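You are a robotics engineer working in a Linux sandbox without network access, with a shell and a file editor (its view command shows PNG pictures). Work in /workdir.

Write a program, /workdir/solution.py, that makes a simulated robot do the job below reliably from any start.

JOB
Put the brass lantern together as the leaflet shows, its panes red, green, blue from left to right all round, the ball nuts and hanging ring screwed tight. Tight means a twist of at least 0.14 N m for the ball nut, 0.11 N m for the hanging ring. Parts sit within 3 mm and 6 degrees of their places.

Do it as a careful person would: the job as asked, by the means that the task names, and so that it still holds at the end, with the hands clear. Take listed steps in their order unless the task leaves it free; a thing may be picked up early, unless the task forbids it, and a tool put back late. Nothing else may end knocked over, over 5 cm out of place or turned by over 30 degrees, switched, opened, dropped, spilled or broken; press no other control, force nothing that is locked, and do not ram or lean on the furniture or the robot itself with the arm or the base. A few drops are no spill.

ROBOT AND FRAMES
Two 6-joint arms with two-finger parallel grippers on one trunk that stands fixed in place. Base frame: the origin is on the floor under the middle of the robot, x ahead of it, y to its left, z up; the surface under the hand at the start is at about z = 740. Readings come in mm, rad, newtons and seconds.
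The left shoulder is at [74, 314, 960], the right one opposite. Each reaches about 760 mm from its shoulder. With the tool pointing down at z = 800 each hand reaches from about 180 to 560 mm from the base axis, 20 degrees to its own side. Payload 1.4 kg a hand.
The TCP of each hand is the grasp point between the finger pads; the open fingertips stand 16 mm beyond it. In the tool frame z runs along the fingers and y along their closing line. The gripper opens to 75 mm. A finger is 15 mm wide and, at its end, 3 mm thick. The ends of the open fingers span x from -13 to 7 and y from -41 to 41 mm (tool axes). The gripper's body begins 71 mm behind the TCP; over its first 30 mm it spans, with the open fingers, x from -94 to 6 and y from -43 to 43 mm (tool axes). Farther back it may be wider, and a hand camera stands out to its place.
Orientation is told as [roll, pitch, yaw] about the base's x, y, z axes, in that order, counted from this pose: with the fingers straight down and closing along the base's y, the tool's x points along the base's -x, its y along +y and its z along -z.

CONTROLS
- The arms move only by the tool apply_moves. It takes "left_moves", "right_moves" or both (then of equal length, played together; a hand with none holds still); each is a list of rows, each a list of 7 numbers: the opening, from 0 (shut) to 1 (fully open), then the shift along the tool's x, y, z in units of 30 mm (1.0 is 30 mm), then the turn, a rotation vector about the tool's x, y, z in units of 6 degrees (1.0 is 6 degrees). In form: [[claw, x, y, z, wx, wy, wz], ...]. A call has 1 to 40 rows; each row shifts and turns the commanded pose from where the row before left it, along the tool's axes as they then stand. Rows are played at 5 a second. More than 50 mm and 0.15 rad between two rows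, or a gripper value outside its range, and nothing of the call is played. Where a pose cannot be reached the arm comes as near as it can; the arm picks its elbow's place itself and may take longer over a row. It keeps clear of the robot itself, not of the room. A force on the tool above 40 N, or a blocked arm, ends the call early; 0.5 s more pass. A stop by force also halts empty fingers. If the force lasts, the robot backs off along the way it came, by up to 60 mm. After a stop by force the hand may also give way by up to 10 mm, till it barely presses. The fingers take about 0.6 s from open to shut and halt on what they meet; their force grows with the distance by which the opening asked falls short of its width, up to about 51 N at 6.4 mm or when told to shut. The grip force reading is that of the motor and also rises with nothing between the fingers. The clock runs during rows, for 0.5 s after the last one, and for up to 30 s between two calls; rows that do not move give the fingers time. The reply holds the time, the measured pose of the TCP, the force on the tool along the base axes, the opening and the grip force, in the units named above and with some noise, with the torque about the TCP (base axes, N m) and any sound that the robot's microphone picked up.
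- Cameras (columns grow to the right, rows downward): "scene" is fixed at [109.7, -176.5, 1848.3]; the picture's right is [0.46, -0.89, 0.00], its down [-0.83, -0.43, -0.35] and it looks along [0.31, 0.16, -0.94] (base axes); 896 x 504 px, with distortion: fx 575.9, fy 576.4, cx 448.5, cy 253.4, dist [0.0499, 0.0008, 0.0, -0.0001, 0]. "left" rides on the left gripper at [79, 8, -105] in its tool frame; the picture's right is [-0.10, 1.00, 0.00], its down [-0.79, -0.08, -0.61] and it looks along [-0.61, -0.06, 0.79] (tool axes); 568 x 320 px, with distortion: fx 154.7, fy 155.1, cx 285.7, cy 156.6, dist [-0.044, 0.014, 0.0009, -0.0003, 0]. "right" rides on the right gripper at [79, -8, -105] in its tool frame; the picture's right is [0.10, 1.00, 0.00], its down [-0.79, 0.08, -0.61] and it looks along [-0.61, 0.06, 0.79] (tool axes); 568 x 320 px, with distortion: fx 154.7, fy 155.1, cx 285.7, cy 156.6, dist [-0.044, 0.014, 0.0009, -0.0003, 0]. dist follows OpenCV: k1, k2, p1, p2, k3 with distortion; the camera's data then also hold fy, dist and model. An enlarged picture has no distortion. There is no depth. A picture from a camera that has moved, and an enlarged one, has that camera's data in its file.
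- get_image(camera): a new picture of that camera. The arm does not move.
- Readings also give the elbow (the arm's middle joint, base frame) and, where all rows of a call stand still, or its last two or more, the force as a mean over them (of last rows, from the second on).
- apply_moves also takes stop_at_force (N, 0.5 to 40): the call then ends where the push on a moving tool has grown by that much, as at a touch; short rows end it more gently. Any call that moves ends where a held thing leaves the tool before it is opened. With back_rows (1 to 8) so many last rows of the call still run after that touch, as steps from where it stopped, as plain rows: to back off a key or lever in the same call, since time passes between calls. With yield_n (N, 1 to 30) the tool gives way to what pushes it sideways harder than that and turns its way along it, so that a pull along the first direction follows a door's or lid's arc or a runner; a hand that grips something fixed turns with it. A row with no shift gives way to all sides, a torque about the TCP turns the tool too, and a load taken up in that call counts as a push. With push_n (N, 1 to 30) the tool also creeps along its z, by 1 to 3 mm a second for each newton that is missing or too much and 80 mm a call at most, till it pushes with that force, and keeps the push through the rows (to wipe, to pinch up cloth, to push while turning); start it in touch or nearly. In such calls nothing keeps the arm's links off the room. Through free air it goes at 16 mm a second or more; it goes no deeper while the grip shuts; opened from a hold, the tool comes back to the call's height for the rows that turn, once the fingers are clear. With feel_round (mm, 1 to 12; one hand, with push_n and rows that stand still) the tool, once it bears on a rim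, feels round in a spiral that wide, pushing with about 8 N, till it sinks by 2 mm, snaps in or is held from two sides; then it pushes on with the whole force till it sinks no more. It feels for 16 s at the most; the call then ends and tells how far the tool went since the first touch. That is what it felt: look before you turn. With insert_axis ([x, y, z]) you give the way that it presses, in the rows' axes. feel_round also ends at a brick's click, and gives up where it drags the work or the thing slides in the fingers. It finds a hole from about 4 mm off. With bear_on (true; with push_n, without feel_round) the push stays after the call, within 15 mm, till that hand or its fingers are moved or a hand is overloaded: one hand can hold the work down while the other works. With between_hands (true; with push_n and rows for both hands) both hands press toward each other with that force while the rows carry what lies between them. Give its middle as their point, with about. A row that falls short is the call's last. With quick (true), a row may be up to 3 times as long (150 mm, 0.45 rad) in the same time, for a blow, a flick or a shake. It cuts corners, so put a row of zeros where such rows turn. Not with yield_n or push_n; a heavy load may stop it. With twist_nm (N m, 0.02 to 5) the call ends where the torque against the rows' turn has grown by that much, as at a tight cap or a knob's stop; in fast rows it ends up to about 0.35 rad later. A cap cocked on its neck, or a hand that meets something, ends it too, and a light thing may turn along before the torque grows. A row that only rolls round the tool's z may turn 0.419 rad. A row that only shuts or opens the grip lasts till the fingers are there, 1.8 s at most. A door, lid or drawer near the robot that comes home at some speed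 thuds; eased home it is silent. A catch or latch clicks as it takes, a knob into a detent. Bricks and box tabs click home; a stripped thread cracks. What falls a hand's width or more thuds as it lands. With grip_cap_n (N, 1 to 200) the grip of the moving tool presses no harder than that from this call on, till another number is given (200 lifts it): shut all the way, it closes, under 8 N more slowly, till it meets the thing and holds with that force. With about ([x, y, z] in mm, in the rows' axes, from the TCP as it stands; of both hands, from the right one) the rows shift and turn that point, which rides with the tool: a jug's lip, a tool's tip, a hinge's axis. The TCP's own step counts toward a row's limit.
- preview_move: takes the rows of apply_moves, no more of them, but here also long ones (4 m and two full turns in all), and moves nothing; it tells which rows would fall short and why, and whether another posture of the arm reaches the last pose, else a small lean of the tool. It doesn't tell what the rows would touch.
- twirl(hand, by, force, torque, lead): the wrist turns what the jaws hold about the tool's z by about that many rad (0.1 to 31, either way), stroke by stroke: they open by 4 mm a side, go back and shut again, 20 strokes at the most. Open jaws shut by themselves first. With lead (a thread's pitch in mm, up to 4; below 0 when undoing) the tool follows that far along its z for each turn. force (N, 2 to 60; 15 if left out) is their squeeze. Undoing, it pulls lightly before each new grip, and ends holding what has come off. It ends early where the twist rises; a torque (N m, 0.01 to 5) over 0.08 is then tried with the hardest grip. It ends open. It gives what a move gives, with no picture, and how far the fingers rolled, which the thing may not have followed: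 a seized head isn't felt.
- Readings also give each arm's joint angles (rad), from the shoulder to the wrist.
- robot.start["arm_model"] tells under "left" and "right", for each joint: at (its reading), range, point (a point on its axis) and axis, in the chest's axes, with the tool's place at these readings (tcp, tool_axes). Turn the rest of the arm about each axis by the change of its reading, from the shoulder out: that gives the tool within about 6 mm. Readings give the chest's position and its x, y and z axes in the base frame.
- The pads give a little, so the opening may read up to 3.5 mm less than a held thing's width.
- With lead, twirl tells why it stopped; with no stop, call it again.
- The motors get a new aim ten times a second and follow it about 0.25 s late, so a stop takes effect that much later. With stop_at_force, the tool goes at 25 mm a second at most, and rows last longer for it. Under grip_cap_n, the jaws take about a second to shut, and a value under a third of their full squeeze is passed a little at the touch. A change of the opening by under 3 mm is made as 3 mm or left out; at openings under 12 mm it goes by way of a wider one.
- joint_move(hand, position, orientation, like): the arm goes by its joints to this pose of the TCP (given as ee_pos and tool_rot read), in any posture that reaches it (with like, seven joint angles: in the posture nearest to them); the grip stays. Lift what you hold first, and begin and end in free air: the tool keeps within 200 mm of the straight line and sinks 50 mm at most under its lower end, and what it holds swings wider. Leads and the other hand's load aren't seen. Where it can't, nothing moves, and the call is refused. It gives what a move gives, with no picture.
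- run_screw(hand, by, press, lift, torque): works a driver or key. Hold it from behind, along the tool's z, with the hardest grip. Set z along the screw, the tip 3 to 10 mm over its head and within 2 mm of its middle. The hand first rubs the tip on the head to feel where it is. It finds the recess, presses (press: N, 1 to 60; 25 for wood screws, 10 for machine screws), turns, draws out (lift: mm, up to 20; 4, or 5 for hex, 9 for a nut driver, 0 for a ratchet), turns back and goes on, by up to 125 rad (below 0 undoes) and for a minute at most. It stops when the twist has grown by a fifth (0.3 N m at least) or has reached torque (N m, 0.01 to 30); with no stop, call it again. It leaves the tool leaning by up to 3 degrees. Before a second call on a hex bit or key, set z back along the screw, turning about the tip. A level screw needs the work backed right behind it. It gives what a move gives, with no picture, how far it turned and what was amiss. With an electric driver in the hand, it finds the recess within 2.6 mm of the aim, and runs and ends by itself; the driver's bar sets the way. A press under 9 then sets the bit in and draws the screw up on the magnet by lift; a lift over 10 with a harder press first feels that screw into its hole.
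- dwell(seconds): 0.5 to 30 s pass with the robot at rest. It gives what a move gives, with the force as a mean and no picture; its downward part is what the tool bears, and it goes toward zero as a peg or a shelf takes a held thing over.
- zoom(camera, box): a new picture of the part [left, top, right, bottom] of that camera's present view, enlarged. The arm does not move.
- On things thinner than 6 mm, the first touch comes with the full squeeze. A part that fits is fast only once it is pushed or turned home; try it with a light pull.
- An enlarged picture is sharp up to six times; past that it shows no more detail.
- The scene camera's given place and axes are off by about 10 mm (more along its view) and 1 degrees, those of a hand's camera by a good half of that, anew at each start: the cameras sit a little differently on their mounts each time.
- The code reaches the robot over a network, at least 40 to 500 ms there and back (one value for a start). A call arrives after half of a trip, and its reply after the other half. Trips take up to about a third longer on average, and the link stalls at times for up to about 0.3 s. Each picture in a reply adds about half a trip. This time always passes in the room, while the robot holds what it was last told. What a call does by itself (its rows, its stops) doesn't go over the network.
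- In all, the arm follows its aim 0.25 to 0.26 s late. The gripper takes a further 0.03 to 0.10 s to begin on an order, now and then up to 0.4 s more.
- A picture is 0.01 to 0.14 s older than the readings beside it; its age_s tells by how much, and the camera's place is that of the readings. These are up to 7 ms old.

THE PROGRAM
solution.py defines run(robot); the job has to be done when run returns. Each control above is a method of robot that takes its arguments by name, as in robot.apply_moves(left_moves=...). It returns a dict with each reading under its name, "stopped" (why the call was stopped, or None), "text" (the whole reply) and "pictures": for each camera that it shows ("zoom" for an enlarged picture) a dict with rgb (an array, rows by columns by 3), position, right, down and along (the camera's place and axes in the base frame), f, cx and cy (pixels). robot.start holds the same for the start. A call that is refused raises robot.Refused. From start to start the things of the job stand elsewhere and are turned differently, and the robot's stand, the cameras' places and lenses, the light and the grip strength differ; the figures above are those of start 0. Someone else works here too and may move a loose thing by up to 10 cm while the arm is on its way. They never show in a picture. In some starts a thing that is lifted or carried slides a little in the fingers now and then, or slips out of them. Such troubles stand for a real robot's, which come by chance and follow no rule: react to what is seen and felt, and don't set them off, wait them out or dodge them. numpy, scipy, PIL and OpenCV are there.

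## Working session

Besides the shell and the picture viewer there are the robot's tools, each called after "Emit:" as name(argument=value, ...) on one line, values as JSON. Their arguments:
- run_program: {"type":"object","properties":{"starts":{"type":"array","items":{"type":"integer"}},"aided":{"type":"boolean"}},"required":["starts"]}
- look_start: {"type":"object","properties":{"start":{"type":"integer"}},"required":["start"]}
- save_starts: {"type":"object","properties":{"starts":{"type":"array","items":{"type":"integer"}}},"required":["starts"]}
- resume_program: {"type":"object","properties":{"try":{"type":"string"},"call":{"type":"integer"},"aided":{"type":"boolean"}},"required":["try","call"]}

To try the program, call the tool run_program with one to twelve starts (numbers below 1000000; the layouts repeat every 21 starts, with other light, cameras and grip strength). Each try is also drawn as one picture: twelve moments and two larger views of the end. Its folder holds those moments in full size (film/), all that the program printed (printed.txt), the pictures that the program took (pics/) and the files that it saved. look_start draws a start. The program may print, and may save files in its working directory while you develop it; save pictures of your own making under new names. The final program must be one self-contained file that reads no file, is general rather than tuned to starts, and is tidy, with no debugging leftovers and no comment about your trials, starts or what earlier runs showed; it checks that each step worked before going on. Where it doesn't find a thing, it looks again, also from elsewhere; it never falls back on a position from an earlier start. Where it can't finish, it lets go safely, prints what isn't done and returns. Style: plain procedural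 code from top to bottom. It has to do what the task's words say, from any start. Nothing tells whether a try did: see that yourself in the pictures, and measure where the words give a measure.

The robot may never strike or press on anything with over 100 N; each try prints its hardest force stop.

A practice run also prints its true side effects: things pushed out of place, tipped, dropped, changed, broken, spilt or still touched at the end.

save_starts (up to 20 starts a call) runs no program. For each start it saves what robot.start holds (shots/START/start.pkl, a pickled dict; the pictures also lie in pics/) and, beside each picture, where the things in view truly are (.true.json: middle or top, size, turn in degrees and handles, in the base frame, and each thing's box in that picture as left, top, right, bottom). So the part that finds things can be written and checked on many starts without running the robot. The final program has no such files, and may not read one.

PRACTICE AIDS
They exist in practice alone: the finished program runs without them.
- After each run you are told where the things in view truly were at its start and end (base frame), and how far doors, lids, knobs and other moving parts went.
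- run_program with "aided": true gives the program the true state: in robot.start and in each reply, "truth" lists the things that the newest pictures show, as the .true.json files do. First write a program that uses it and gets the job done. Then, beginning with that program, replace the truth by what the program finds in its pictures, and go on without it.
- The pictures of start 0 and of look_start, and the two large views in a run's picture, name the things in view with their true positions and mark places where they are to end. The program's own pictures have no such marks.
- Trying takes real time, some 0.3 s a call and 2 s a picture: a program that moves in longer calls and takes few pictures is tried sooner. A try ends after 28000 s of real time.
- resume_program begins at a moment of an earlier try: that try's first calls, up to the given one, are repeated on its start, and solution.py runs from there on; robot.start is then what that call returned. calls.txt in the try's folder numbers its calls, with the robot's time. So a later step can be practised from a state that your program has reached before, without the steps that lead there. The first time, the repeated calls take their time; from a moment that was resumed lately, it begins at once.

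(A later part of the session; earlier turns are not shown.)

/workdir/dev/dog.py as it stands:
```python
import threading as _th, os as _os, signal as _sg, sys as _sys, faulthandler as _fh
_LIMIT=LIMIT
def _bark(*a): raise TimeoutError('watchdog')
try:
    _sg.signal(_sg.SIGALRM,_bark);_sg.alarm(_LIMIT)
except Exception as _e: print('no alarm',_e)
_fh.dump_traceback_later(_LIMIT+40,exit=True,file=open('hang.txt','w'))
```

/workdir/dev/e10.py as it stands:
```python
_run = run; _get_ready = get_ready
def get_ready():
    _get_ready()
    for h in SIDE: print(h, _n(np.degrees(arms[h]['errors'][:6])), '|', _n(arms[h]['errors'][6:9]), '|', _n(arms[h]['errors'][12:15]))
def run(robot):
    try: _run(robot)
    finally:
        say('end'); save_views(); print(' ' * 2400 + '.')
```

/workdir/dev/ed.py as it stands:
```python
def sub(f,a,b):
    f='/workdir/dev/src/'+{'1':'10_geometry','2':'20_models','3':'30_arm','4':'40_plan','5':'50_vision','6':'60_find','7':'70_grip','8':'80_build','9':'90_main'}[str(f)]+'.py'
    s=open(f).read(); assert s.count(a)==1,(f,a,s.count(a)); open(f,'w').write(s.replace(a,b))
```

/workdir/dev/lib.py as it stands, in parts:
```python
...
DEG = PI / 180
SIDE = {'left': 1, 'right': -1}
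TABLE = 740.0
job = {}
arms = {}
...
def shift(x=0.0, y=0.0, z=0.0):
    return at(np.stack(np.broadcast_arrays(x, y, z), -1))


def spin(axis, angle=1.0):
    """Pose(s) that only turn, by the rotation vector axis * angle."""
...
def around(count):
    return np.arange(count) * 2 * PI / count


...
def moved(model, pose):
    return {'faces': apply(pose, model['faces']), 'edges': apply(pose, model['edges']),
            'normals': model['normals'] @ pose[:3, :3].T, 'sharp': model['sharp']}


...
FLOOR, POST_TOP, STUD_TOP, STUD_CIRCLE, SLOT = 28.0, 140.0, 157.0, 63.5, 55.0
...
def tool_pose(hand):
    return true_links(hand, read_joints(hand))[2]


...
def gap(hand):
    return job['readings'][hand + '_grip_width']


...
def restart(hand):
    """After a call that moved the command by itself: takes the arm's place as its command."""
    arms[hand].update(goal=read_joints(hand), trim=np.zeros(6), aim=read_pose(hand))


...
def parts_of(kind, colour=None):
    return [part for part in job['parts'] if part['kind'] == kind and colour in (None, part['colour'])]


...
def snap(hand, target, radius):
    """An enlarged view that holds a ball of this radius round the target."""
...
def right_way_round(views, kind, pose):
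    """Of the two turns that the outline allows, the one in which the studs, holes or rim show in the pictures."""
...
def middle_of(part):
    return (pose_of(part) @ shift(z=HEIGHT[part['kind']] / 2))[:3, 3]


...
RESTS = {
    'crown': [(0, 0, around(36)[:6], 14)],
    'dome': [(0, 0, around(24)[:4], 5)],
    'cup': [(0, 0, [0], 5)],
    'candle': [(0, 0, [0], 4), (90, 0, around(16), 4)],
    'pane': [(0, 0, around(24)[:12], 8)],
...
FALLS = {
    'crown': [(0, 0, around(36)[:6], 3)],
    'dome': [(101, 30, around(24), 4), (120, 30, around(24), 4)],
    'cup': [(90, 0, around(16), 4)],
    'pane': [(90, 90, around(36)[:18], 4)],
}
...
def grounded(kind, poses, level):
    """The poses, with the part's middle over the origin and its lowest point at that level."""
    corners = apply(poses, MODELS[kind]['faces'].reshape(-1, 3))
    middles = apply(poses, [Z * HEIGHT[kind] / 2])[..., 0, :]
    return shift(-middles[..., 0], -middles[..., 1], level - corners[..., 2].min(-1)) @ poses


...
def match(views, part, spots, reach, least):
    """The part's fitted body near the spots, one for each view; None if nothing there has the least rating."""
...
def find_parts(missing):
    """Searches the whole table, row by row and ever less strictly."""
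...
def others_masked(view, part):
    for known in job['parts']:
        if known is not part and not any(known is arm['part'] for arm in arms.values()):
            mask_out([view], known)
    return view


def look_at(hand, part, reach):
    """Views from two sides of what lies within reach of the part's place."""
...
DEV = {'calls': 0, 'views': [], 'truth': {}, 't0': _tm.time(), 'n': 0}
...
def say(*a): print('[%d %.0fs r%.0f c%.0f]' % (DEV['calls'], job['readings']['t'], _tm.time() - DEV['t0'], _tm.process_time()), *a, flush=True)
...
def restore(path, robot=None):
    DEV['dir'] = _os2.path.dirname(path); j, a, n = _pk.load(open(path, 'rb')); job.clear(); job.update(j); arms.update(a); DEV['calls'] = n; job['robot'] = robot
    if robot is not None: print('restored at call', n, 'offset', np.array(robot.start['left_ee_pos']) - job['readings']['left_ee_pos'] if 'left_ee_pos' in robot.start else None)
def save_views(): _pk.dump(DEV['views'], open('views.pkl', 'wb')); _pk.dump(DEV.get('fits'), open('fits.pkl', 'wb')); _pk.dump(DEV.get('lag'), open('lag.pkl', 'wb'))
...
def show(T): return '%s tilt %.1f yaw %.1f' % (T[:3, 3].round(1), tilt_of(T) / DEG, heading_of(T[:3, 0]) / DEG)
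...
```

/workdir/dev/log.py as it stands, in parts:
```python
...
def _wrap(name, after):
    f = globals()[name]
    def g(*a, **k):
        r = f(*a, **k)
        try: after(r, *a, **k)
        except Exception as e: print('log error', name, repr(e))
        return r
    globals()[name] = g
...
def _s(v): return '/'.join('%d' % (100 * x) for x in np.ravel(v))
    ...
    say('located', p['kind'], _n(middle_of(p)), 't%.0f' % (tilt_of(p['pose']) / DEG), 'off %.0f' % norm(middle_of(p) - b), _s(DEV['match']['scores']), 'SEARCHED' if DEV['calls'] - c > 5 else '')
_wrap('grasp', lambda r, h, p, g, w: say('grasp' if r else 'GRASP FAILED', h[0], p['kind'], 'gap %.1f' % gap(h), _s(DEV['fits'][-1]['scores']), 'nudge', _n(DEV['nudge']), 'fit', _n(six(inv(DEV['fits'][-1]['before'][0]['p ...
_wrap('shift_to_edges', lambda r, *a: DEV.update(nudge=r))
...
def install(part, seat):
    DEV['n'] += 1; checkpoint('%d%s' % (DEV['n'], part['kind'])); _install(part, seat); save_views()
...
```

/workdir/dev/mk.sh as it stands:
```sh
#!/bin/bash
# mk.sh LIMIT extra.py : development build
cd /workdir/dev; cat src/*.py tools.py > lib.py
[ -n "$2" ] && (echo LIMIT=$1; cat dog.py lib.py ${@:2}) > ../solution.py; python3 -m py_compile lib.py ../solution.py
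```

View /tmp/a.png

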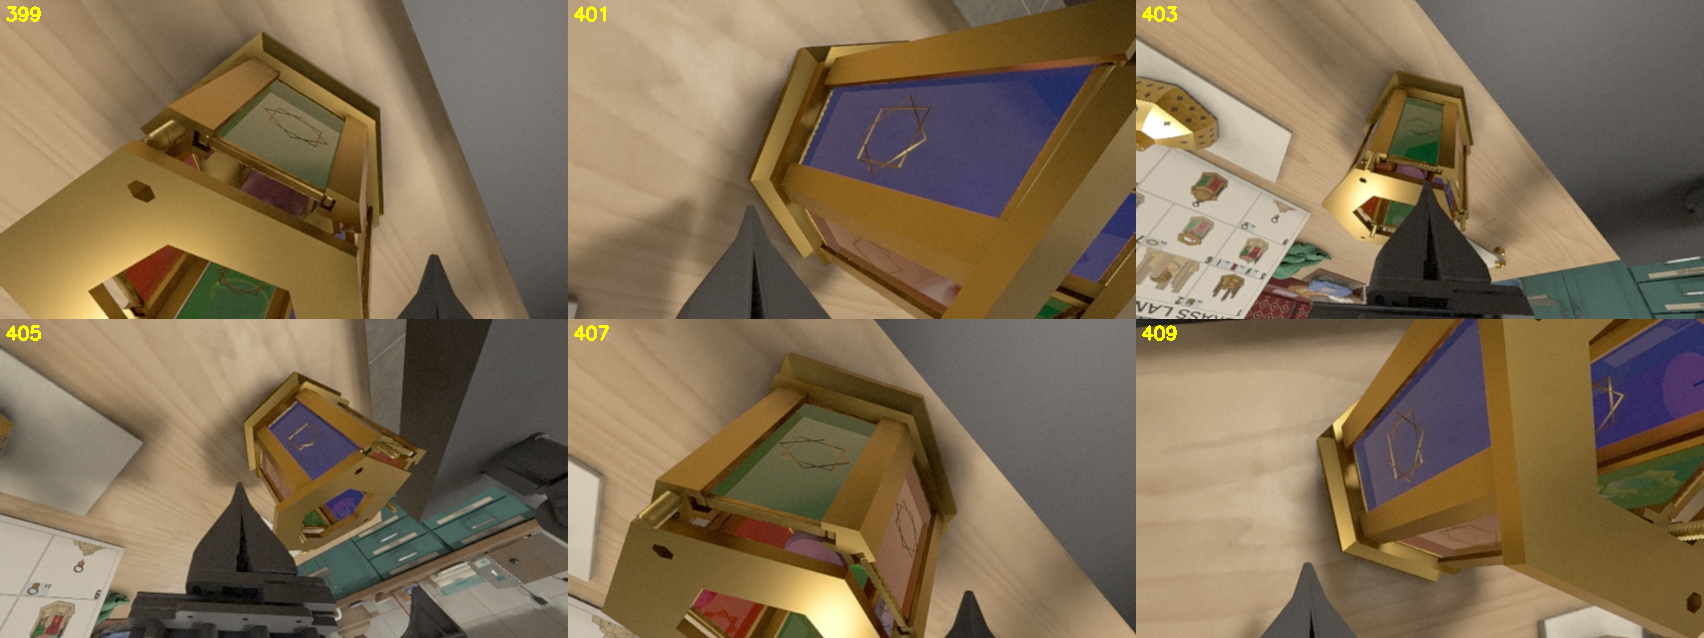

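```bash
cd /workdir/dev; python3 - <<'E'
from ed import sub
sub(6, '''WOBBLE = {''', '''ON_LANTERN = [(0, 0, around(36)[:6], level) for level in (POST_TOP, POST_TOP + 12)]
WOBBLE = {''')
sub(6, '''def rests_of(part):
    kind = part['kind']
    return [grounded(kind, spin(Z, headings) @ spin(Y, tilt * DEG) @ spin(Z, roll * DEG), TABLE + level)
            for tilt, roll, headings, level in RESTS[kind] + FALLS.get(kind, []) * ('fallen' in part)]
''', '''def on_lantern(part):
    return part['kind'] in ('crown', 'dome') and 'fallen' in part and middle_of(part)[2] > TABLE + POST_TOP - 20


def rests_of(part):
    kind = part['kind']
    ways = ON_LANTERN if on_lantern(part) else RESTS[kind] + FALLS.get(kind, []) * ('fallen' in part)
    return [grounded(kind, spin(Z, headings) @ spin(Y, tilt * DEG) @ spin(Z, roll * DEG), TABLE + level)
            for tilt, roll, headings, level in ways]
''')
sub(6, '''        if known is not part and not any(known is arm['part'] for arm in arms.values()):''',
'''        if known is not part and not on_lantern(part) and not any(known is arm['part'] for arm in arms.values()):''')
sub(6, '''def locate(hand, part):
    """Measures the part from two sides, searching for it if it has moved."""
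    kind = part['kind']
    for attempt, reach in enumerate((25, 130, 25, 200, 25, 0, 25, 25)):
        if attempt == 3:
            part['fallen'] = True
        if not reach:
            find_parts([part])
            continue
        views = look_at(hand, part, reach)
        found = match(views, part, [middle_of(part)] * 2, reach, 0.45 - 0.025 * attempt)
        if found:
            part['pose'] = found['pose']
            if kind == 'crown' or (kind == 'cup' and 'fallen' in part):
                part['pose'] = right_way_round(views, kind, found['pose'])
            if reach == 25 and found['score'] > 0.45:
                return
    raise RuntimeError('the %s could not be measured' % kind)
''', '''def spot(hand, part, reach, least):
    """Looks for the part within reach of its place, and notes where it is. Tells whether it showed clearly."""
    kind, views = part['kind'], look_at(hand, part, reach)
    found = match(views, part, [middle_of(part)] * 2, reach, least)
    if found is None:
        return False
    part['pose'] = found['pose']
    if kind == 'crown' or (kind == 'cup' and 'fallen' in part):
        part['pose'] = right_way_round(views, kind, found['pose'])
    return found['score'] > 0.45


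def spot_on_lantern(hand, part):
    """Tells whether a crown or dome that fell near the lantern lies on top of it."""
    below, top = shift(*part['pose'][:2, 3], TABLE), job['frame']['pose'] @ shift(z=STUD_TOP)
    if part['kind'] in ('crown', 'dome') and 'fallen' in part and norm((below - top)[:2, 3]) < 140:
        part['pose'] = top
        if spot(hand, part, 70, 0.2) and spot(hand, part, 25, 0.2) and on_lantern(part):
            return True
        part['pose'] = below
    return False


def locate(hand, part):
    """Measures the part from two sides, searching for it if it has moved."""
    if spot_on_lantern(hand, part):
        return
    for attempt, reach in enumerate((25, 130, 25, 200, 25, 0, 25, 25)):
        if attempt == 3:
            part['fallen'] = True
        if not reach:
            find_parts([part])
        elif spot(hand, part, reach, 0.45 - 0.025 * attempt) and reach == 25:
            return
    raise RuntimeError('the %s could not be measured' % part['kind'])
''')
E
grep -n "spot\b" src/*.py | cut -c1-170
```

```text
src/60_find.py:63:        spot = np.array([x, y, TABLE + 60])
src/60_find.py:64:        if arms[hand]['part'] is None and take_viewpoint(hand, spot, 380, (-0.5, 0.4 * SIDE[hand], 0.8), margin=40):
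src/60_find.py:65:            pose = match_frame(snap(hand, spot, 230), spot, 220, around(48)[:8])
src/60_find.py:207:    guesses = [(*rating(views, part, pose), pose) for rests in rests_of(part) for view, spot in zip(views, spots)
src/60_find.py:208:               for pose in distinct(scan(view, part, spot, reach, rests, step), kind, 3)]
src/60_find.py:247:    for spot in spots:
src/60_find.py:248:        hand = 'left' if spot[1] > -30 else 'right'
src/60_find.py:249:        if arms[hand]['part'] is None and take_viewpoint(hand, spot, 350, side, 0.2):
src/60_find.py:250:            views.append(snap(hand, spot, 125))
src/60_find.py:251:            seen.append(spot)
src/60_find.py:307:def spot(hand, part, reach, least):
src/60_find.py:324:        if spot(hand, part, 70, 0.2) and spot(hand, part, 25, 0.2) and on_lantern(part):
src/60_find.py:339:        elif spot(hand, part, reach, 0.45 - 0.025 * attempt) and reach == 25:
src/70_grip.py:241:    """Brings a part that lies or is hard to reach to a free spot, as nearly upright as the wrist can turn it."""
src/70_grip.py:273:    """Puts down on a free spot what the hand holds."""
src/70_grip.py:328:    """A free spot where both hands reach over the finished lantern."""
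```

```bash
cd /workdir/dev; python3 - <<'E'
from ed import sub
sub(6, '''        if known is not part and not on_lantern(part) and not any(known is arm['part'] for arm in arms.values()):''',
'''        if known is not part and not any(known is arm['part'] for arm in arms.values()):''')
sub(6, '''            views.append(others_masked(snap(hand, middle, size + min(reach, 130)), part))
''', '''            view = snap(hand, middle, size + min(reach, 130))
            views.append(view if on_lantern(part) else others_masked(view, part))
''')
sub(6, 'def spot(hand, part, reach, least):', 'def sight_part(hand, part, reach, least):')
sub(6, 'def spot_on_lantern(hand, part):', 'def sight_on_lantern(hand, part):')
sub(6, 'if spot(hand, part, 70, 0.2) and spot(hand, part, 25, 0.2) and', 'if sight_part(hand, part, 70, 0.2) and sight_part(hand, part, 25, 0.2) and')
sub(6, 'if spot_on_lantern(hand, part):', 'if sight_on_lantern(hand, part):')
sub(6, 'elif spot(hand, part, reach,', 'elif sight_part(hand, part, reach,')
E
sed -i "s/_wrap('grasp', lambda r, h, p, g, w: say(/_wrap('grasp', lambda r, h, p, g, w, s=SPARE: say('' if s == SPARE else 'LEAN %.1f' % ((s - SPARE) \/ 200 \/ DEG), /" log.py
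cat >> log.py <<'E'
_wrap('sight_part', lambda r, h, p, reach, least: (not r or reach != 25 or 'fallen' in p) and say('   sight', p['kind'], reach, r, DEV['match'] and (show(p['pose']), _s(DEV['match']['scores']))))
E
cat > e18.py <<'E'
def run(robot):
    restore('/workdir/runs/027_start112/cp_9crown.pkl', robot); job['readings'] = robot.start; DEV['calls'] = 395
    for h in SIDE: restart(h); arms[h]['opening'] = gap(h)
    arms['right']['opening'] = 0
    p = parts_of('crown')[0]; p.update(pose=shift(*tool_pose('right')[:2, 3], TABLE), fallen=True)
    try: install(p, shift(z=POST_TOP))
    finally:
        say('end'); save_views()
E
bash mk.sh 1500 log.py e18.py
```

```text
(no output)
```

Emit:
resume_program(try="027_start112", call=395)

```text
start 112: the program ran to its end; ended at 702 s after 37 calls; force stops 0; side effects: none; picture: runs/029_start112/film.png
truly, at the start (base frame, mm): lantern frame middle [530.0, 80.0, 818.0], turned -90.0 degrees; lantern pane middle [455.0, 410.0, 803.0], turned -90.0 degrees; lantern pane middle [455.0, 325.0, 803.0], turned -90.0 degrees; lantern pane middle [535.0, 410.0, 803.0], turned -90.0 degrees; lantern pane middle [455.0, 240.0, 803.0], turned -90.0 degrees; lantern pane middle [535.0, 325.0, 803.0], turned -90.0 degrees; lantern pane middle [535.0, 240.0, 803.0], turned -90.0 degrees; candle cup middle [465.0, -67.0, 760.0], turned -89.0 degrees; lantern candle middle [551.0, -65.0, 780.0], turned -89.0 degrees; crown plate middle [513.0, -334.0, 760.0], turned -89.0 degrees; lantern dome middle [510.0, -173.0, 795.0], turned -59.0 degrees; ball nut middle [386.0, 481.0, 751.0], turned -173.0 degrees; ball nut middle [418.0, 533.0, 759.0], turned -105.0 degrees; ball nut middle [632.0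, 439.0, 751.0], turned -164.0 degrees; hanging ring middle [525.0, 535.0, 774.0], turned -90.0 degrees; lantern parts board middle [511.0, -226.0, 748.0], turned -89.0 degrees
truly, at the end (base frame, mm): lantern frame middle [281.0, 105.0, 818.0], turned -119.0 degrees; lantern pane middle [233.0, 131.0, 823.0], turned 61.0 degrees; lantern pane middle [328.0, 134.0, 823.0], turned -58.0 degrees; lantern pane middle [280.0, 160.0, 823.0], turned -179.0 degrees; lantern pane middle [330.0, 78.0, 823.0], turned -119.0 degrees; lantern pane middle [283.0, 50.0, 823.0], turned 1.0 degrees; candle cup middle [281.0, 106.0, 780.0], turned -20.0 degrees; lantern candle middle [282.0, 105.0, 804.0], turned -56.0 degrees; crown plate middle [281.0, 105.0, 884.0], turned 1.0 degrees; lantern dome middle [510.0, -173.0, 795.0], turned -59.0 degrees; ball nut middle [386.0, 481.0, 751.0], turned -173.0 degrees; ball nut middle [418.0, 533.0, 759.0], turned -105.0 degrees; ball nut middle [632.0, 439.0, 751.0], turned -164.0 degrees; hanging ring middle [525.0, 535.0, 774.0], turned -90.0 degrees; pane rack board middle [495.0, 380.0, 754.0], turned -90.0 degrees; lantern parts board middle [511.0, -226.0, 748.0], turned -89.0 degrees
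restored at call 378 offset [ 13.3 336.1  72. ]
[395 660s r873 c1] checkpoint 1crown
[400 666s r885 c1]    sight crown 70 True ('[298.6 106.1 897.9] tilt 0.5 yaw -0.9', '67/65')
[404 673s r895 c2]    sight crown 25 True ('[298.7 107.1 897.7] tilt 0.3 yaw -0.7', '69/70')
[404 673s r895 c2] located crown 298.7 107.1 901.7 t0 off 169 69/70 SEARCHED
[413 685s r908 c2]  grasp r crown gap 27.8 69 nudge 0.0 0.0 0.0 fit -0.3 -0.1 0.5 0.1 0.2 0.2 p12
[426 696s r930 c3] steer grip change -0.7 0.9 -5.4 -0.6 0.3 0.1 
     419 -1.6 -2.2 26.7 -1.1 0.2 -0.1 | 65/70/69/72 
     422 -0.8 0.4 21.5 -0.1 -0.1 0.1 | 66/70/67/72 
     425 -0.6 0.2 21.3 -0.1 -0.1 0.1 | 65/69/69/72 
[428 699s r936 c3] lower True 21.3(-0.6 0.2 F-1) 10.0(-0.2 0.1 F1) -0.4(-0.2 0.1 F4)
[432 702s r942 c4] SEATED crown
     431 0.1 -0.0 -0.4 -0.2 -0.1 0.1 | 63/69/68/72 
[432 702s r942 c4] end
```

```bash
cd /workdir/dev; rm -rf src_028; cp -r src src_030; bash mk.sh 3600 log.py e10.py
```

```text
(no output)
```

Emit:
run_program(starts=[124,125,126,127,128,129,130,131,132,133,134,136])

```text
start 124: the program ran to its end; ended at 1845 s after 854 calls; force stops 0; side effects: none; picture: runs/030_start124/film.png
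truly, at the start (base frame, mm): lantern frame middle [530.0, -120.0, 818.0], turned -90.0 degrees; lantern pane middle [455.0, 210.0, 803.0], turned -90.0 degrees; lantern pane middle [455.0, 125.0, 803.0], turned -90.0 degrees; lantern pane middle [535.0, 210.0, 803.0], turned -90.0 degrees; lantern pane middle [455.0, 40.0, 803.0], turned -90.0 degrees; lantern pane middle [535.0, 125.0, 803.0], turned -90.0 degrees; lantern pane middle [535.0, 40.0, 803.0], turned -90.0 degrees; candle cup middle [453.0, -274.0, 760.0], turned -92.0 degrees; lantern candle middle [529.0, -303.0, 780.0], turned 71.0 degrees; crown plate middle [488.0, -543.0, 760.0], turned -92.0 degrees; lantern dome middle [438.0, -367.0, 795.0], turned -84.0 degrees; ball nut middle [409.0, 317.0, 754.0], turned 133.0 degrees; ball nut middle [393.0, 341.0, 751.0], turned -166.0 degrees; ball nut middle [469.0, 284.0, 759.0], turned -157.0 degrees; hanging ring middle [525.0, 335.0, 774.0], turned -90.0 degrees; pane rack board middle [495.0, 180.0, 754.0], turned -90.0 degrees
truly, at the end (base frame, mm): lantern frame middle [284.0, 96.0, 818.0], turned -81.0 degrees; lantern pane middle [338.0, 105.0, 823.0], turned -80.0 degrees; lantern pane middle [304.0, 147.0, 823.0], turned -20.0 degrees; lantern pane middle [319.0, 53.0, 823.0], turned 39.0 degrees; lantern pane middle [230.0, 88.0, 823.0], turned -80.0 degrees; lantern pane middle [265.0, 44.0, 823.0], turned -21.0 degrees; lantern pane middle [249.0, 139.0, 823.0], turned 39.0 degrees; candle cup middle [284.0, 96.0, 780.0], turned 1.0 degrees; lantern candle middle [285.0, 96.0, 804.0], turned 159.0 degrees; crown plate middle [284.0, 96.0, 884.0], turned 39.0 degrees; lantern dome middle [284.0, 96.0, 928.0], turned -83.0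 degrees; ball nut middle [225.0, 118.0, 902.0], turned -168.0 degrees; ball nut middle [333.0, 136.0, 902.0], turned 110.0 degrees; ball nut middle [294.0, 33.0, 902.0], turned -167.0 degrees; hanging ring middle [284.0, 96.0, 993.0], turned 22.0 degrees; lantern parts board middle [491.0, -435.0, 748.0], turned -92.0 degrees
truly, parts that move: water pump slides from 0 (shut) to 24 (open) mm: -0 at the start, -0 to -0 on the way, -0 at the end
4/48/48 
[852 1836s r2835 c97] SEATED ring
The lantern is put together.
[854 1845s r2845 c98] end
                                                                                                                                                                                                                                                                                                                                                                                                                                                                                                                                                                                                                                                                                                                                                                                                                                                                                                                                                                                                                                                                                                                                                                                                                                                                                                                                                                                                                                                                                                                                                                                                                                                                                                                                                                                                                                                                                                                        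                                                                                                                                                                                                                                                                                                                                                                                                                                                                                                                                                                        .

start 125: the program ran to its end; ended at 1512 s after 875 calls; force stops 0; side effects: none; picture: runs/030_start125/film.png
truly, at the start (base frame, mm): lantern frame middle [530.0, -20.0, 818.0], turned -90.0 degrees; lantern pane middle [455.0, 310.0, 803.0], turned -90.0 degrees; lantern pane middle [455.0, 225.0, 803.0], turned -90.0 degrees; lantern pane middle [535.0, 310.0, 803.0], turned -90.0 degrees; lantern pane middle [455.0, 140.0, 803.0], turned -90.0 degrees; lantern pane middle [535.0, 225.0, 803.0], turned -90.0 degrees; lantern pane middle [535.0, 140.0, 803.0], turned -90.0 degrees; candle cup middle [452.0, -170.0, 760.0], turned -90.0 degrees; lantern candle middle [568.0, -166.0, 780.0], turned 156.0 degrees; crown plate middle [495.0, -438.0, 760.0], turned -90.0 degrees; lantern dome middle [495.0, -277.0, 795.0], turned -60.0 degrees; ball nut middle [431.0, 379.0, 759.0], turned -68.0 degrees; ball nut middle [450.0, 435.0, 762.0], turned -90.0 degrees; ball nut middle [633.0, 347.0, 750.0], turned 173.0 degrees; hanging ring middle [530.0, 407.0, 756.0], turned -102.0 degrees; lantern parts board middle [495.0, -330.0, 748.0], turned -90.0 degrees
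truly, at the end (base frame, mm): lantern frame middle [287.0, 100.0, 818.0], turned -91.0 degrees; lantern pane middle [316.0, 146.0, 823.0], turned -30.0 degrees; lantern pane middle [314.0, 51.0, 823.0], turned -151.0 degrees; lantern pane middle [233.0, 101.0, 823.0], turned -91.0 degrees; lantern pane middle [259.0, 53.0, 823.0], turned -31.0 degrees; lantern pane middle [261.0, 148.0, 823.0], turned 29.0 degrees; candle cup middle [287.0, 100.0, 780.0], turned 11.0 degrees; lantern candle middle [287.0, 100.0, 804.0], turned -142.0 degrees; crown plate middle [287.0, 100.0, 884.0], turned 29.0 degrees; lantern dome middle [287.0, 100.0, 928.0], turned 26.0 degrees; ball nut middle [343.0, 130.0, 902.0], turned -95.0 degrees; ball nut middle [233.0, 133.0, 902.0], turned -84.0 degrees; ball nut middle [286.0, 36.0, 902.0], turned -120.0 degrees; hanging ring middle [287.0, 100.0, 993.0], turned -151.0 degrees; lantern parts board middle [495.0, -330.0, 748.0], turned -90.0 degrees; pane rack board middle [495.0, 280.0, 754.0], turned -90.0 degrees
truly, parts that move: water pump slides from 0 (shut) to 24 (open) mm: -0 at the start, -0 to -0 on the way, -0 at the end
9/42/46 
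[873 1503s r2473 c99] SEATED ring
The lantern is put together.
[875 1512s r2480 c99] end
                                                                                                                                                                                                                                                                                                                                                                                                                                                                                                                                                                                                                                                                                                                                                                                                                                                                                                                                                                                                                                                                                                                                                                                                                                                                                                                                                                                                                                                                                                                                                                                                                                                                                                                                                                                                                                                                                                                                                                                                                                                                                                                                                                                                                                                                                                                                                                                                       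                                                                                         .

start 126: the program ran to its end; ended at 1583 s after 924 calls; force stops 0; side effects: none; picture: runs/030_start126/film.png
truly, at the start (base frame, mm): lantern frame middle [530.0, 30.0, 818.0], turned -90.0 degrees; lantern pane middle [455.0, 360.0, 803.0], turned -90.0 degrees; lantern pane middle [455.0, 275.0, 803.0], turned -90.0 degrees; lantern pane middle [535.0, 360.0, 803.0], turned -90.0 degrees; lantern pane middle [455.0, 190.0, 803.0], turned -90.0 degrees; lantern pane middle [535.0, 275.0, 803.0], turned -90.0 degrees; lantern pane middle [535.0, 190.0, 803.0], turned -90.0 degrees; candle cup middle [476.0, -120.0, 760.0], turned -22.0 degrees; lantern candle middle [538.0, -120.0, 780.0], turned -90.0 degrees; crown plate middle [495.0, -388.0, 760.0], turned -90.0 degrees; lantern dome middle [495.0, -227.0, 795.0], turned -60.0 degrees; ball nut middle [450.0, 430.0, 762.0], turned -90.0 degrees; ball nut middle [364.0, 485.0, 750.0], turned -14.0 degrees; ball nut middle [538.0, 467.0, 759.0], turned 164.0 degrees; hanging ring middle [545.0, 516.0, 751.0], turned 66.0 degrees; lantern parts board middle [495.0, -280.0, 748.0], turned -90.0 degrees
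truly, at the end (base frame, mm): lantern frame middle [280.0, 102.0, 818.0], turned -80.0 degrees; lantern pane middle [333.0, 112.0, 823.0], turned -79.0 degrees; lantern pane middle [315.0, 60.0, 823.0], turned -140.0 degrees; lantern pane middle [226.0, 92.0, 823.0], turned 100.0 degrees; lantern pane middle [261.0, 50.0, 823.0], turned -20.0 degrees; candle cup middle [280.0, 102.0, 780.0], turned 81.0 degrees; lantern candle middle [280.0, 103.0, 804.0], turned -18.0 degrees; crown plate middle [280.0, 102.0, 884.0], turned 40.0 degrees; lantern dome middle [280.0, 102.0, 928.0], turned 38.0 degrees; ball nut middle [220.0, 123.0, 902.0], turned -111.0 degrees; ball nut middle [328.0, 142.0, 902.0], turned -63.0 degrees; ball nut middle [291.0, 39.0, 902.0], turned -145.0 degrees; hanging ring middle [280.0, 102.0, 993.0], turned -157.0 degrees; pane rack board middle [495.0, 330.0, 754.0], turned -90.0 degrees; lantern parts board middle [495.0, -280.0, 748.0], turned -90.0 degrees
38/47 
[922 1575s r2542 c105] SEATED ring
The lantern is put together.
[924 1583s r2548 c105] end
                                                                                                                                                                                                                                                                                                                                                                                                                                                                                                                                                                                                                                                                                                                                                                                                                                                                                                                                                                                                                                                                                                                                                                                                                                                                                                                                                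                                                                                                                                                                                                                                                                                                                                                                                                                                                                                                                                                                                                                                                                                                                                                                                                                                                                                                                                                                                                                                                                                                                                                .

start 127: the program ran to its end; ended at 1936 s after 959 calls; force stops 0; side effects: none; picture: runs/030_start127/film.png
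truly, at the start (base frame, mm): lantern frame middle [530.0, 30.0, 818.0], turned -90.0 degrees; lantern pane middle [455.0, 360.0, 803.0], turned -90.0 degrees; lantern pane middle [455.0, 275.0, 803.0], turned -90.0 degrees; lantern pane middle [535.0, 360.0, 803.0], turned -90.0 degrees; lantern pane middle [455.0, 190.0, 803.0], turned -90.0 degrees; lantern pane middle [535.0, 275.0, 803.0], turned -90.0 degrees; lantern pane middle [535.0, 190.0, 803.0], turned -90.0 degrees; candle cup middle [452.0, -120.0, 760.0], turned -90.0 degrees; lantern candle middle [538.0, -120.0, 780.0], turned -90.0 degrees; crown plate middle [495.0, -388.0, 760.0], turned -90.0 degrees; lantern dome middle [403.0, -223.0, 794.0], turned -132.0 degrees; ball nut middle [450.0, 430.0, 762.0], turned -90.0 degrees; ball nut middle [470.0, 472.0, 759.0], turned -121.0 degrees; ball nut middle [575.0, 407.0, 759.0], turned -56.0 degrees; hanging ring middle [582.0, 463.0, 751.0], turned -16.0 degrees; lantern parts board middle [495.0, -280.0, 748.0], turned -90.0 degrees
truly, at the end (base frame, mm): lantern frame middle [287.0, 102.0, 818.0], turned -93.0 degrees; lantern pane middle [317.0, 149.0, 823.0], turned -32.0 degrees; lantern pane middle [312.0, 53.0, 823.0], turned -153.0 degrees; lantern pane middle [232.0, 104.0, 823.0], turned -93.0 degrees; lantern pane middle [257.0, 56.0, 823.0], turned -32.0 degrees; candle cup middle [287.0, 102.0, 780.0], turned 12.0 degrees; lantern candle middle [287.0, 102.0, 804.0], turned -44.0 degrees; crown plate middle [287.0, 102.0, 884.0], turned 27.0 degrees; lantern dome middle [287.0, 102.0, 928.0], turned -155.0 degrees; ball nut middle [343.0, 131.0, 902.0], turned -74.0 degrees; ball nut middle [233.0, 136.0, 902.0], turned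 -110.0 degrees; ball nut middle [284.0, 39.0, 902.0], turned -138.0 degrees; hanging ring middle [287.0, 102.0, 993.0], turned -154.0 degrees; pane rack board middle [495.0, 330.0, 754.0], turned -90.0 degrees; lantern parts board middle [495.0, -280.0, 748.0], turned -90.0 degrees
6 WIDE
[957 1928s r2970 c101] SEATED ring
The lantern is put together.
[959 1936s r2977 c101] end
                                                                                                                                                                                                                                                                                                                                                                                                                                                                                                                                                                                                                                                                                                                                                                                                                                                                                                                                                                                                                                                                                                                                                                                                                                                                                                                                                                                                                                                                                                                                                                                                                                                                                                                                                                                                                                                                                                                                                                                                                                                                                                  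                                                                                                                                                                                                                                                                                                                                                                                              .

start 128: the program ran to its end; ended at 1656 s after 871 calls; force stops 0; side effects: none; picture: runs/030_start128/film.png
truly, at the start (base frame, mm): lantern frame middle [530.0, -70.0, 818.0], turned -90.0 degrees; lantern pane middle [455.0, 260.0, 803.0], turned -90.0 degrees; lantern pane middle [455.0, 175.0, 803.0], turned -90.0 degrees; lantern pane middle [535.0, 260.0, 803.0], turned -90.0 degrees; lantern pane middle [455.0, 90.0, 803.0], turned -90.0 degrees; lantern pane middle [535.0, 175.0, 803.0], turned -90.0 degrees; lantern pane middle [535.0, 90.0, 803.0], turned -90.0 degrees; candle cup middle [454.0, -217.0, 760.0], turned -89.0 degrees; lantern candle middle [540.0, -215.0, 780.0], turned -89.0 degrees; crown plate middle [502.0, -484.0, 760.0], turned -89.0 degrees; lantern dome middle [499.0, -323.0, 795.0], turned -59.0 degrees; ball nut middle [468.0, 341.0, 759.0], turned -87.0 degrees; ball nut middle [423.0, 367.0, 759.0], turned -90.0 degrees; ball nut middle [602.0, 335.0, 751.0], turned 26.0 degrees; hanging ring middle [569.0, 378.0, 755.0], turned 145.0 degrees; lantern parts board middle [500.0, -376.0, 748.0], turned -89.0 degrees
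truly, at the end (base frame, mm): lantern frame middle [286.0, 99.0, 818.0], turned -81.0 degrees; lantern pane middle [306.0, 150.0, 823.0], turned -21.0 degrees; lantern pane middle [320.0, 56.0, 823.0], turned 38.0 degrees; lantern pane middle [232.0, 91.0, 823.0], turned -81.0 degrees; lantern pane middle [265.0, 48.0, 823.0], turned -21.0 degrees; lantern pane middle [252.0, 142.0, 823.0], turned 38.0 degrees; candle cup middle [286.0, 99.0, 780.0], turned 11.0 degrees; lantern candle middle [286.0, 99.0, 804.0], turned -80.0 degrees; crown plate middle [285.0, 99.0, 884.0], turned 39.0 degrees; lantern dome middle [285.0, 99.0, 928.0], turned -24.0 degrees; ball nut middle [226.0, 122.0, 902.0], turned -162.0 degrees; ball nut middle [335.0, 138.0, 902.0], turned -122.0 degrees; ball nut middle [295.0, 36.0, 902.0], turned 76.0 degrees; hanging ring middle [285.0, 99.0, 993.0], turned -158.0 degrees; lantern parts board middle [500.0, -376.0, 748.0], turned -89.0 degrees; pane rack board middle [495.0, 230.0, 754.0], turned -90.0 degrees
truly, parts that move: water pump slides from 0 (shut) to 24 (open) mm: -0 at the start, -0 to -0 on the way, -0 at the end
3/48/48 
[869 1647s r2638 c98] SEATED ring
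The lantern is put together.
[871 1655s r2645 c99] end
                                                                                                                                                                                                                                                                                                                                                                                                                                                                                                                                                                                                                                                                                                                                                                                                                                                                                                                                                                                                                                                                                                                                                                                                                                                                                                                                                                                                                                                                                                                                                                                                                                                                                                                                                                                                                                                                                                                                                                                                                                                                                                                                                                                                                                                                                                                                                                                                                                         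                                                       .

start 129: the program ran to its end; ended at 1539 s after 855 calls; force stops 0; side effects: none; picture: runs/030_start129/film.png
truly, at the start (base frame, mm): lantern frame middle [530.0, -20.0, 818.0], turned -90.0 degrees; lantern pane middle [455.0, 310.0, 803.0], turned -90.0 degrees; lantern pane middle [455.0, 225.0, 803.0], turned -90.0 degrees; lantern pane middle [535.0, 310.0, 803.0], turned -90.0 degrees; lantern pane middle [455.0, 140.0, 803.0], turned -90.0 degrees; lantern pane middle [535.0, 225.0, 803.0], turned -90.0 degrees; lantern pane middle [535.0, 140.0, 803.0], turned -90.0 degrees; candle cup middle [405.0, -144.0, 758.0], turned 36.0 degrees; lantern candle middle [538.0, -170.0, 780.0], turned -90.0 degrees; crown plate middle [495.0, -438.0, 760.0], turned -90.0 degrees; lantern dome middle [434.0, -246.0, 795.0], turned -6.0 degrees; ball nut middle [424.0, 388.0, 759.0], turned -68.0 degrees; ball nut middle [484.0, 431.0, 759.0], turned -136.0 degrees; ball nut middle [541.0, 380.0, 759.0], turned 137.0 degrees; hanging ring middle [554.0, 462.0, 753.0], turned -146.0 degrees; lantern parts board middle [495.0, -330.0, 748.0], turned -90.0 degrees
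truly, at the end (base frame, mm): lantern frame middle [295.0, 105.0, 818.0], turned -92.0 degrees; lantern pane middle [324.0, 152.0, 823.0], turned -32.0 degrees; lantern pane middle [321.0, 56.0, 823.0], turned -151.0 degrees; lantern pane middle [240.0, 107.0, 823.0], turned -92.0 degrees; lantern pane middle [266.0, 59.0, 823.0], turned -31.0 degrees; lantern pane middle [269.0, 154.0, 823.0], turned 28.0 degrees; candle cup middle [296.0, 106.0, 780.0], turned 124.0 degrees; lantern candle middle [295.0, 106.0, 804.0], turned -103.0 degrees; crown plate middle [295.0, 105.0, 884.0], turned 29.0 degrees; lantern dome middle [295.0, 105.0, 928.0], turned 26.0 degrees; ball nut middle [351.0, 135.0, 902.0], turned -72.0 degrees; ball nut middle [241.0, 138.0, 902.0], turned -131.0 degrees; ball nut middle [293.0, 42.0, 902.0], turned -101.0 degrees; hanging ring middle [295.0, 105.0, 993.0], turned -152.0 degrees; lantern parts board middle [495.0, -330.0, 748.0], turned -90.0 degrees; pane rack board middle [495.0, 280.0, 754.0], turned -90.0 degrees
truly, parts that move: water pump slides from 0 (shut) to 24 (open) mm: -0 at the start, -0 to -0 on the way, -0 at the end
/66/54 
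[853 1530s r2510 c99] SEATED ring
The lantern is put together.
[855 1538s r2518 c100] end
                                                                                                                                                                                                                                                                                                                                                                                                                                                                                                                                                                                                                                                                                                                                                                                                                                                                                                                                                                                                                                                                                                                                                                                                                                                                                                                                                                                                                                                                                                                                                                                                                                                                                                                                                                                                                                                                                                                                                                                                                                                                                                                                                                                                                                                                                                                                                                                                      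                                                                                          .

start 130: the program ran to its end; ended at 558 s after 277 calls; force stops 0; side effects: none; picture: runs/030_start130/film.png
truly, at the start (base frame, mm): lantern frame middle [530.0, -20.0, 818.0], turned -90.0 degrees; lantern pane middle [455.0, 310.0, 803.0], turned -90.0 degrees; lantern pane middle [455.0, 225.0, 803.0], turned -90.0 degrees; lantern pane middle [535.0, 310.0, 803.0], turned -90.0 degrees; lantern pane middle [455.0, 140.0, 803.0], turned -90.0 degrees; lantern pane middle [535.0, 225.0, 803.0], turned -90.0 degrees; lantern pane middle [535.0, 140.0, 803.0], turned -90.0 degrees; candle cup middle [436.0, -176.0, 760.0], turned -4.0 degrees; lantern candle middle [533.0, -172.0, 780.0], turned -88.0 degrees; crown plate middle [500.0, -441.0, 760.0], turned -88.0 degrees; lantern dome middle [494.0, -280.0, 795.0], turned -58.0 degrees; ball nut middle [480.0, 385.0, 759.0], turned -174.0 degrees; ball nut middle [410.0, 414.0, 754.0], turned -153.0 degrees; ball nut middle [581.0, 360.0, 754.0], turned 5.0 degrees; hanging ring middle [509.0, 435.0, 756.0], turned -9.0 degrees; lantern parts board middle [496.0, -333.0, 748.0], turned -88.0 degrees
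truly, at the end (base frame, mm): lantern frame middle [290.0, 106.0, 818.0], turned -94.0 degrees; lantern pane middle [455.0, 310.0, 803.0], turned -90.0 degrees; lantern pane middle [455.0, 225.0, 803.0], turned -90.0 degrees; lantern pane middle [535.0, 310.0, 803.0], turned -90.0 degrees; lantern pane middle [455.0, 140.0, 803.0], turned -90.0 degrees; lantern pane middle [535.0, 225.0, 803.0], turned -90.0 degrees; lantern pane middle [535.0, 140.0, 803.0], turned -90.0 degrees; candle cup middle [291.0, 106.0, 780.0], turned 85.0 degrees; lantern candle middle [533.0, -172.0, 780.0], turned -88.0 degrees; crown plate middle [500.0, -441.0, 760.0], turned -88.0 degrees; lantern dome middle [494.0, -280.0, 795.0], turned -58.0 degrees; ball nut middle [480.0, 385.0, 759.0], turned -174.0 degrees; ball nut middle [410.0, 414.0, 754.0], turned -153.0 degrees; ball nut middle [581.0, 360.0, 754.0], turned 5.0 degrees; hanging ring middle [509.0, 435.0, 756.0], turned -9.0 degrees; lantern parts board middle [496.0, -333.0, 748.0], turned -88.0 degrees
truly, parts that move: water pump slides from 0 (shut) to 24 (open) mm: -0 at the start, -0 to -0 on the way, -0 at the end
me, cup, candle, pane, pane, pane, pane, pane, pane, ring, nut, nut, nut.
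[277 558s r840 c62] end
                                                                                                                                                                                                                                                                                                                                                                                                                                                                                                                                                                                                                                                                                                                                                                                                                                                                                                                                                                                                                                                                                                                                                                                                                                                                                                                                                                                                                                                                                                                                                                                                                                                                                                                                                                                                                                                                                                                                                                                                                                                                                                                                                                                                                                                                                                                                                                                                                                                                        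                        .

start 131: the program ran to its end; ended at 1394 s after 842 calls; force stops 0; side effects: none; picture: runs/030_start131/film.png
truly, at the start (base frame, mm): lantern frame middle [530.0, -20.0, 818.0], turned -90.0 degrees; lantern pane middle [455.0, 310.0, 803.0], turned -90.0 degrees; lantern pane middle [455.0, 225.0, 803.0], turned -90.0 degrees; lantern pane middle [535.0, 310.0, 803.0], turned -90.0 degrees; lantern pane middle [455.0, 140.0, 803.0], turned -90.0 degrees; lantern pane middle [535.0, 225.0, 803.0], turned -90.0 degrees; lantern pane middle [535.0, 140.0, 803.0], turned -90.0 degrees; candle cup middle [465.0, -168.0, 760.0], turned -94.0 degrees; lantern candle middle [551.0, -173.0, 780.0], turned -94.0 degrees; crown plate middle [491.0, -438.0, 760.0], turned -94.0 degrees; lantern dome middle [454.0, -261.0, 795.0], turned -12.0 degrees; ball nut middle [450.0, 380.0, 762.0], turned -90.0 degrees; ball nut middle [410.0, 411.0, 754.0], turned -160.0 degrees; ball nut middle [525.0, 380.0, 762.0], turned -90.0 degrees; hanging ring middle [525.0, 435.0, 774.0], turned -90.0 degrees; pane rack board middle [495.0, 280.0, 754.0], turned -90.0 degrees
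truly, at the end (base frame, mm): lantern frame middle [288.0, 102.0, 818.0], turned -93.0 degrees; lantern pane middle [342.0, 100.0, 823.0], turned -92.0 degrees; lantern pane middle [318.0, 148.0, 823.0], turned 148.0 degrees; lantern pane middle [313.0, 53.0, 823.0], turned -153.0 degrees; lantern pane middle [232.0, 105.0, 823.0], turned -93.0 degrees; lantern pane middle [258.0, 56.0, 823.0], turned -32.0 degrees; lantern pane middle [263.0, 151.0, 823.0], turned 27.0 degrees; candle cup middle [288.0, 103.0, 780.0], turned 4.0 degrees; lantern candle middle [288.0, 103.0, 804.0], turned -45.0 degrees; crown plate middle [288.0, 102.0, 884.0], turned 27.0 degrees; lantern dome middle [288.0, 102.0, 928.0], turned -35.0 degrees; ball nut middle [234.0, 137.0, 902.0], turned -105.0 degrees; ball nut middle [344.0, 131.0, 902.0], turned -100.0 degrees; ball nut middle [284.0, 39.0, 902.0], turned -126.0 degrees; hanging ring middle [288.0, 102.0, 993.0], turned -155.0 degrees; lantern parts board middle [498.0, -330.0, 748.0], turned -94.0 degrees
truly, parts that move: water pump slides from 0 (shut) to 24 (open) mm: -0 at the start, -0 to -0 on the way, -0 at the end
3/49/50 
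[840 1386s r2480 c97] SEATED ring
The lantern is put together.
[842 1394s r2491 c98] end
                                                                                                                                                                                                                                                                                                                                                                                                                                                                                                                                                                                                                                                                                                                                                                                                                                                                                                                                                                                                                                                                                                                                                                                                                                                                                                                                                                                                                                                                                                                                                                                                                                                                                                                                                                                                                                                                                                                                                                                                                                                                                                                                                                                                                                                                                                                                                                                                       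                                                                                         .

start 132: the program ran to its end; ended at 1501 s after 905 calls; force stops 0; side effects: none; picture: runs/030_start132/film.png
truly, at the start (base frame, mm): lantern frame middle [530.0, -20.0, 818.0], turned -90.0 degrees; lantern pane middle [455.0, 310.0, 803.0], turned -90.0 degrees; lantern pane middle [455.0, 225.0, 803.0], turned -90.0 degrees; lantern pane middle [535.0, 310.0, 803.0], turned -90.0 degrees; lantern pane middle [455.0, 140.0, 803.0], turned -90.0 degrees; lantern pane middle [535.0, 225.0, 803.0], turned -90.0 degrees; lantern pane middle [535.0, 140.0, 803.0], turned -90.0 degrees; candle cup middle [422.0, -145.0, 760.0], turned 116.0 degrees; lantern candle middle [538.0, -170.0, 780.0], turned -90.0 degrees; crown plate middle [495.0, -438.0, 760.0], turned -90.0 degrees; lantern dome middle [448.0, -275.0, 795.0], turned -150.0 degrees; ball nut middle [450.0, 380.0, 762.0], turned -90.0 degrees; ball nut middle [421.0, 423.0, 759.0], turned -46.0 degrees; ball nut middle [612.0, 329.0, 751.0], turned 141.0 degrees; hanging ring middle [547.0, 454.0, 756.0], turned 84.0 degrees; lantern parts board middle [495.0, -330.0, 748.0], turned -90.0 degrees
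truly, at the end (base frame, mm): lantern frame middle [287.0, 105.0, 818.0], turned -92.0 degrees; lantern pane middle [316.0, 153.0, 823.0], turned -31.0 degrees; lantern pane middle [313.0, 57.0, 823.0], turned -152.0 degrees; lantern pane middle [232.0, 107.0, 823.0], turned -92.0 degrees; lantern pane middle [258.0, 59.0, 823.0], turned -32.0 degrees; lantern pane middle [261.0, 154.0, 823.0], turned 28.0 degrees; candle cup middle [287.0, 106.0, 780.0], turned -155.0 degrees; lantern candle middle [287.0, 106.0, 804.0], turned -60.0 degrees; crown plate middle [287.0, 105.0, 884.0], turned 28.0 degrees; lantern dome middle [287.0, 105.0, 928.0], turned -34.0 degrees; ball nut middle [233.0, 139.0, 902.0], turned -96.0 degrees; ball nut middle [343.0, 135.0, 902.0], turned -168.0 degrees; ball nut middle [285.0, 42.0, 902.0], turned 42.0 degrees; hanging ring middle [287.0, 105.0, 993.0], turned -153.0 degrees; lantern parts board middle [495.0, -330.0, 748.0], turned -90.0 degrees; pane rack board middle [495.0, 280.0, 754.0], turned -90.0 degrees
truly, parts that move: water pump slides from 0 (shut) to 24 (open) mm: -0 at the start, -0 to -0 on the way, -0 at the end
6/45/48 
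[903 1493s r2597 c98] SEATED ring
The lantern is put together.
[905 1500s r2605 c99] end
                                                                                                                                                                                                                                                                                                                                                                                                                                                                                                                                                                                                                                                                                                                                                                                                                                                                                                                                                                                                                                                                                                                                                                                                                                                                                                                                                                                                                                                                                                                                                                                                                                                                                                                                                                                                                                                                                                                                                                                                                                                                                                                                                                                                                                                                                                                                                                                                       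                                                                                         .

start 133: the program ran to its end; ended at 1455 s after 847 calls; force stops 0; side effects: none; picture: runs/030_start133/film.png
truly, at the start (base frame, mm): lantern frame middle [530.0, 80.0, 818.0], turned -90.0 degrees; lantern pane middle [455.0, 410.0, 803.0], turned -90.0 degrees; lantern pane middle [455.0, 325.0, 803.0], turned -90.0 degrees; lantern pane middle [535.0, 410.0, 803.0], turned -90.0 degrees; lantern pane middle [455.0, 240.0, 803.0], turned -90.0 degrees; lantern pane middle [535.0, 325.0, 803.0], turned -90.0 degrees; lantern pane middle [535.0, 240.0, 803.0], turned -90.0 degrees; candle cup middle [465.0, -67.0, 760.0], turned -89.0 degrees; lantern candle middle [551.0, -65.0, 780.0], turned -89.0 degrees; crown plate middle [513.0, -334.0, 760.0], turned -89.0 degrees; lantern dome middle [510.0, -173.0, 795.0], turned -59.0 degrees; ball nut middle [386.0, 481.0, 751.0], turned -173.0 degrees; ball nut middle [418.0, 533.0, 759.0], turned -105.0 degrees; ball nut middle [632.0, 439.0, 751.0], turned -164.0 degrees; hanging ring middle [525.0, 535.0, 774.0], turned -90.0 degrees; lantern parts board middle [511.0, -226.0, 748.0], turned -89.0 degrees
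truly, at the end (base frame, mm): lantern frame middle [278.0, 93.0, 818.0], turned -98.0 degrees; lantern pane middle [224.0, 101.0, 823.0], turned 82.0 degrees; lantern pane middle [258.0, 145.0, 823.0], turned -158.0 degrees; lantern pane middle [333.0, 85.0, 823.0], turned 82.0 degrees; lantern pane middle [245.0, 50.0, 823.0], turned 142.0 degrees; lantern pane middle [299.0, 43.0, 823.0], turned 22.0 degrees; candle cup middle [278.0, 94.0, 780.0], turned -4.0 degrees; lantern candle middle [278.0, 94.0, 804.0], turned -37.0 degrees; crown plate middle [278.0, 94.0, 884.0], turned 22.0 degrees; lantern dome middle [278.0, 94.0, 928.0], turned 20.0 degrees; ball nut middle [337.0, 117.0, 902.0], turned 62.0 degrees; ball nut middle [228.0, 133.0, 902.0], turned -169.0 degrees; ball nut middle [269.0, 31.0, 902.0], turned 169.0 degrees; hanging ring middle [278.0, 94.0, 993.0], turned -132.0 degrees; pane rack board middle [495.0, 380.0, 754.0], turned -90.0 degrees; lantern parts board middle [511.0, -226.0, 748.0], turned -89.0 degrees
0/47/55 
[845 1448s r2376 c91] SEATED ring
The lantern is put together.
[847 1455s r2383 c91] end
                                                                                                                                                                                                                                                                                                                                                                                                                                                                                                                                                                                                                                                                                                                                                                                                                                                                                                                                                                                                                                                                                                                                                                                                                                                                                          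                                                                                                                                                                                                                                                                                                                                                                                                                                                                                                                                                                                                                                                                                                                                                                                                                                                                                                                                                                                                                                                                                                                                                                                                      .

start 134: the program ran to its end; ended at 1469 s after 894 calls; force stops 0; side effects: none; picture: runs/030_start134/film.png
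truly, at the start (base frame, mm): lantern frame middle [530.0, 30.0, 818.0], turned -90.0 degrees; lantern pane middle [455.0, 360.0, 803.0], turned -90.0 degrees; lantern pane middle [455.0, 275.0, 803.0], turned -90.0 degrees; lantern pane middle [535.0, 360.0, 803.0], turned -90.0 degrees; lantern pane middle [455.0, 190.0, 803.0], turned -90.0 degrees; lantern pane middle [535.0, 275.0, 803.0], turned -90.0 degrees; lantern pane middle [535.0, 190.0, 803.0], turned -90.0 degrees; candle cup middle [464.0, -126.0, 760.0], turned -89.0 degrees; lantern candle middle [550.0, -125.0, 780.0], turned -89.0 degrees; crown plate middle [511.0, -394.0, 760.0], turned -89.0 degrees; lantern dome middle [509.0, -233.0, 795.0], turned -59.0 degrees; ball nut middle [450.0, 430.0, 762.0], turned -90.0 degrees; ball nut middle [443.0, 475.0, 759.0], turned -69.0 degrees; ball nut middle [565.0, 425.0, 759.0], turned -104.0 degrees; hanging ring middle [529.0, 515.0, 752.0], turned 178.0 degrees; lantern parts board middle [510.0, -286.0, 748.0], turned -89.0 degrees
truly, at the end (base frame, mm): lantern frame middle [299.0, 102.0, 818.0], turned -97.0 degrees; lantern pane middle [354.0, 96.0, 823.0], turned -97.0 degrees; lantern pane middle [481.0, 98.0, 742.0], turned 61.0 degrees; lantern pane middle [320.0, 52.0, 823.0], turned -157.0 degrees; lantern pane middle [244.0, 108.0, 823.0], turned -97.0 degrees; lantern pane middle [266.0, 58.0, 823.0], turned -36.0 degrees; candle cup middle [298.0, 101.0, 780.0], turned 6.0 degrees; lantern candle middle [299.0, 102.0, 804.0], turned -38.0 degrees; crown plate middle [299.0, 102.0, 884.0], turned 23.0 degrees; lantern dome middle [299.0, 102.0, 928.0], turned -39.0 degrees; ball nut middle [357.0, 127.0, 902.0], turned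 -112.0 degrees; ball nut middle [248.0, 140.0, 902.0], turned -92.0 degrees; ball nut middle [292.0, 39.0, 902.0], turned -165.0 degrees; hanging ring middle [299.0, 102.0, 993.0], turned -159.0 degrees; pane rack board middle [495.0, 330.0, 754.0], turned -90.0 degrees; lantern parts board middle [510.0, -286.0, 748.0], turned -89.0 degrees
43/49 
[892 1461s r2417 c100] SEATED ring
The lantern is put together.
[894 1469s r2424 c101] end
                                                                                                                                                                                                                                                                                                                                                                                                                                                                                                                                                                                                                                                                                                                                                                                                                                                                                                                                                                                                                                                                                                                                                                                                                                                                                                                                                                                                                                                                                                                                                                                                                                                                                                                                                                                                                                                                                                                                                                                                                                     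                                                                                                                                                                                                                                                                                                                                                                                                                                                           .

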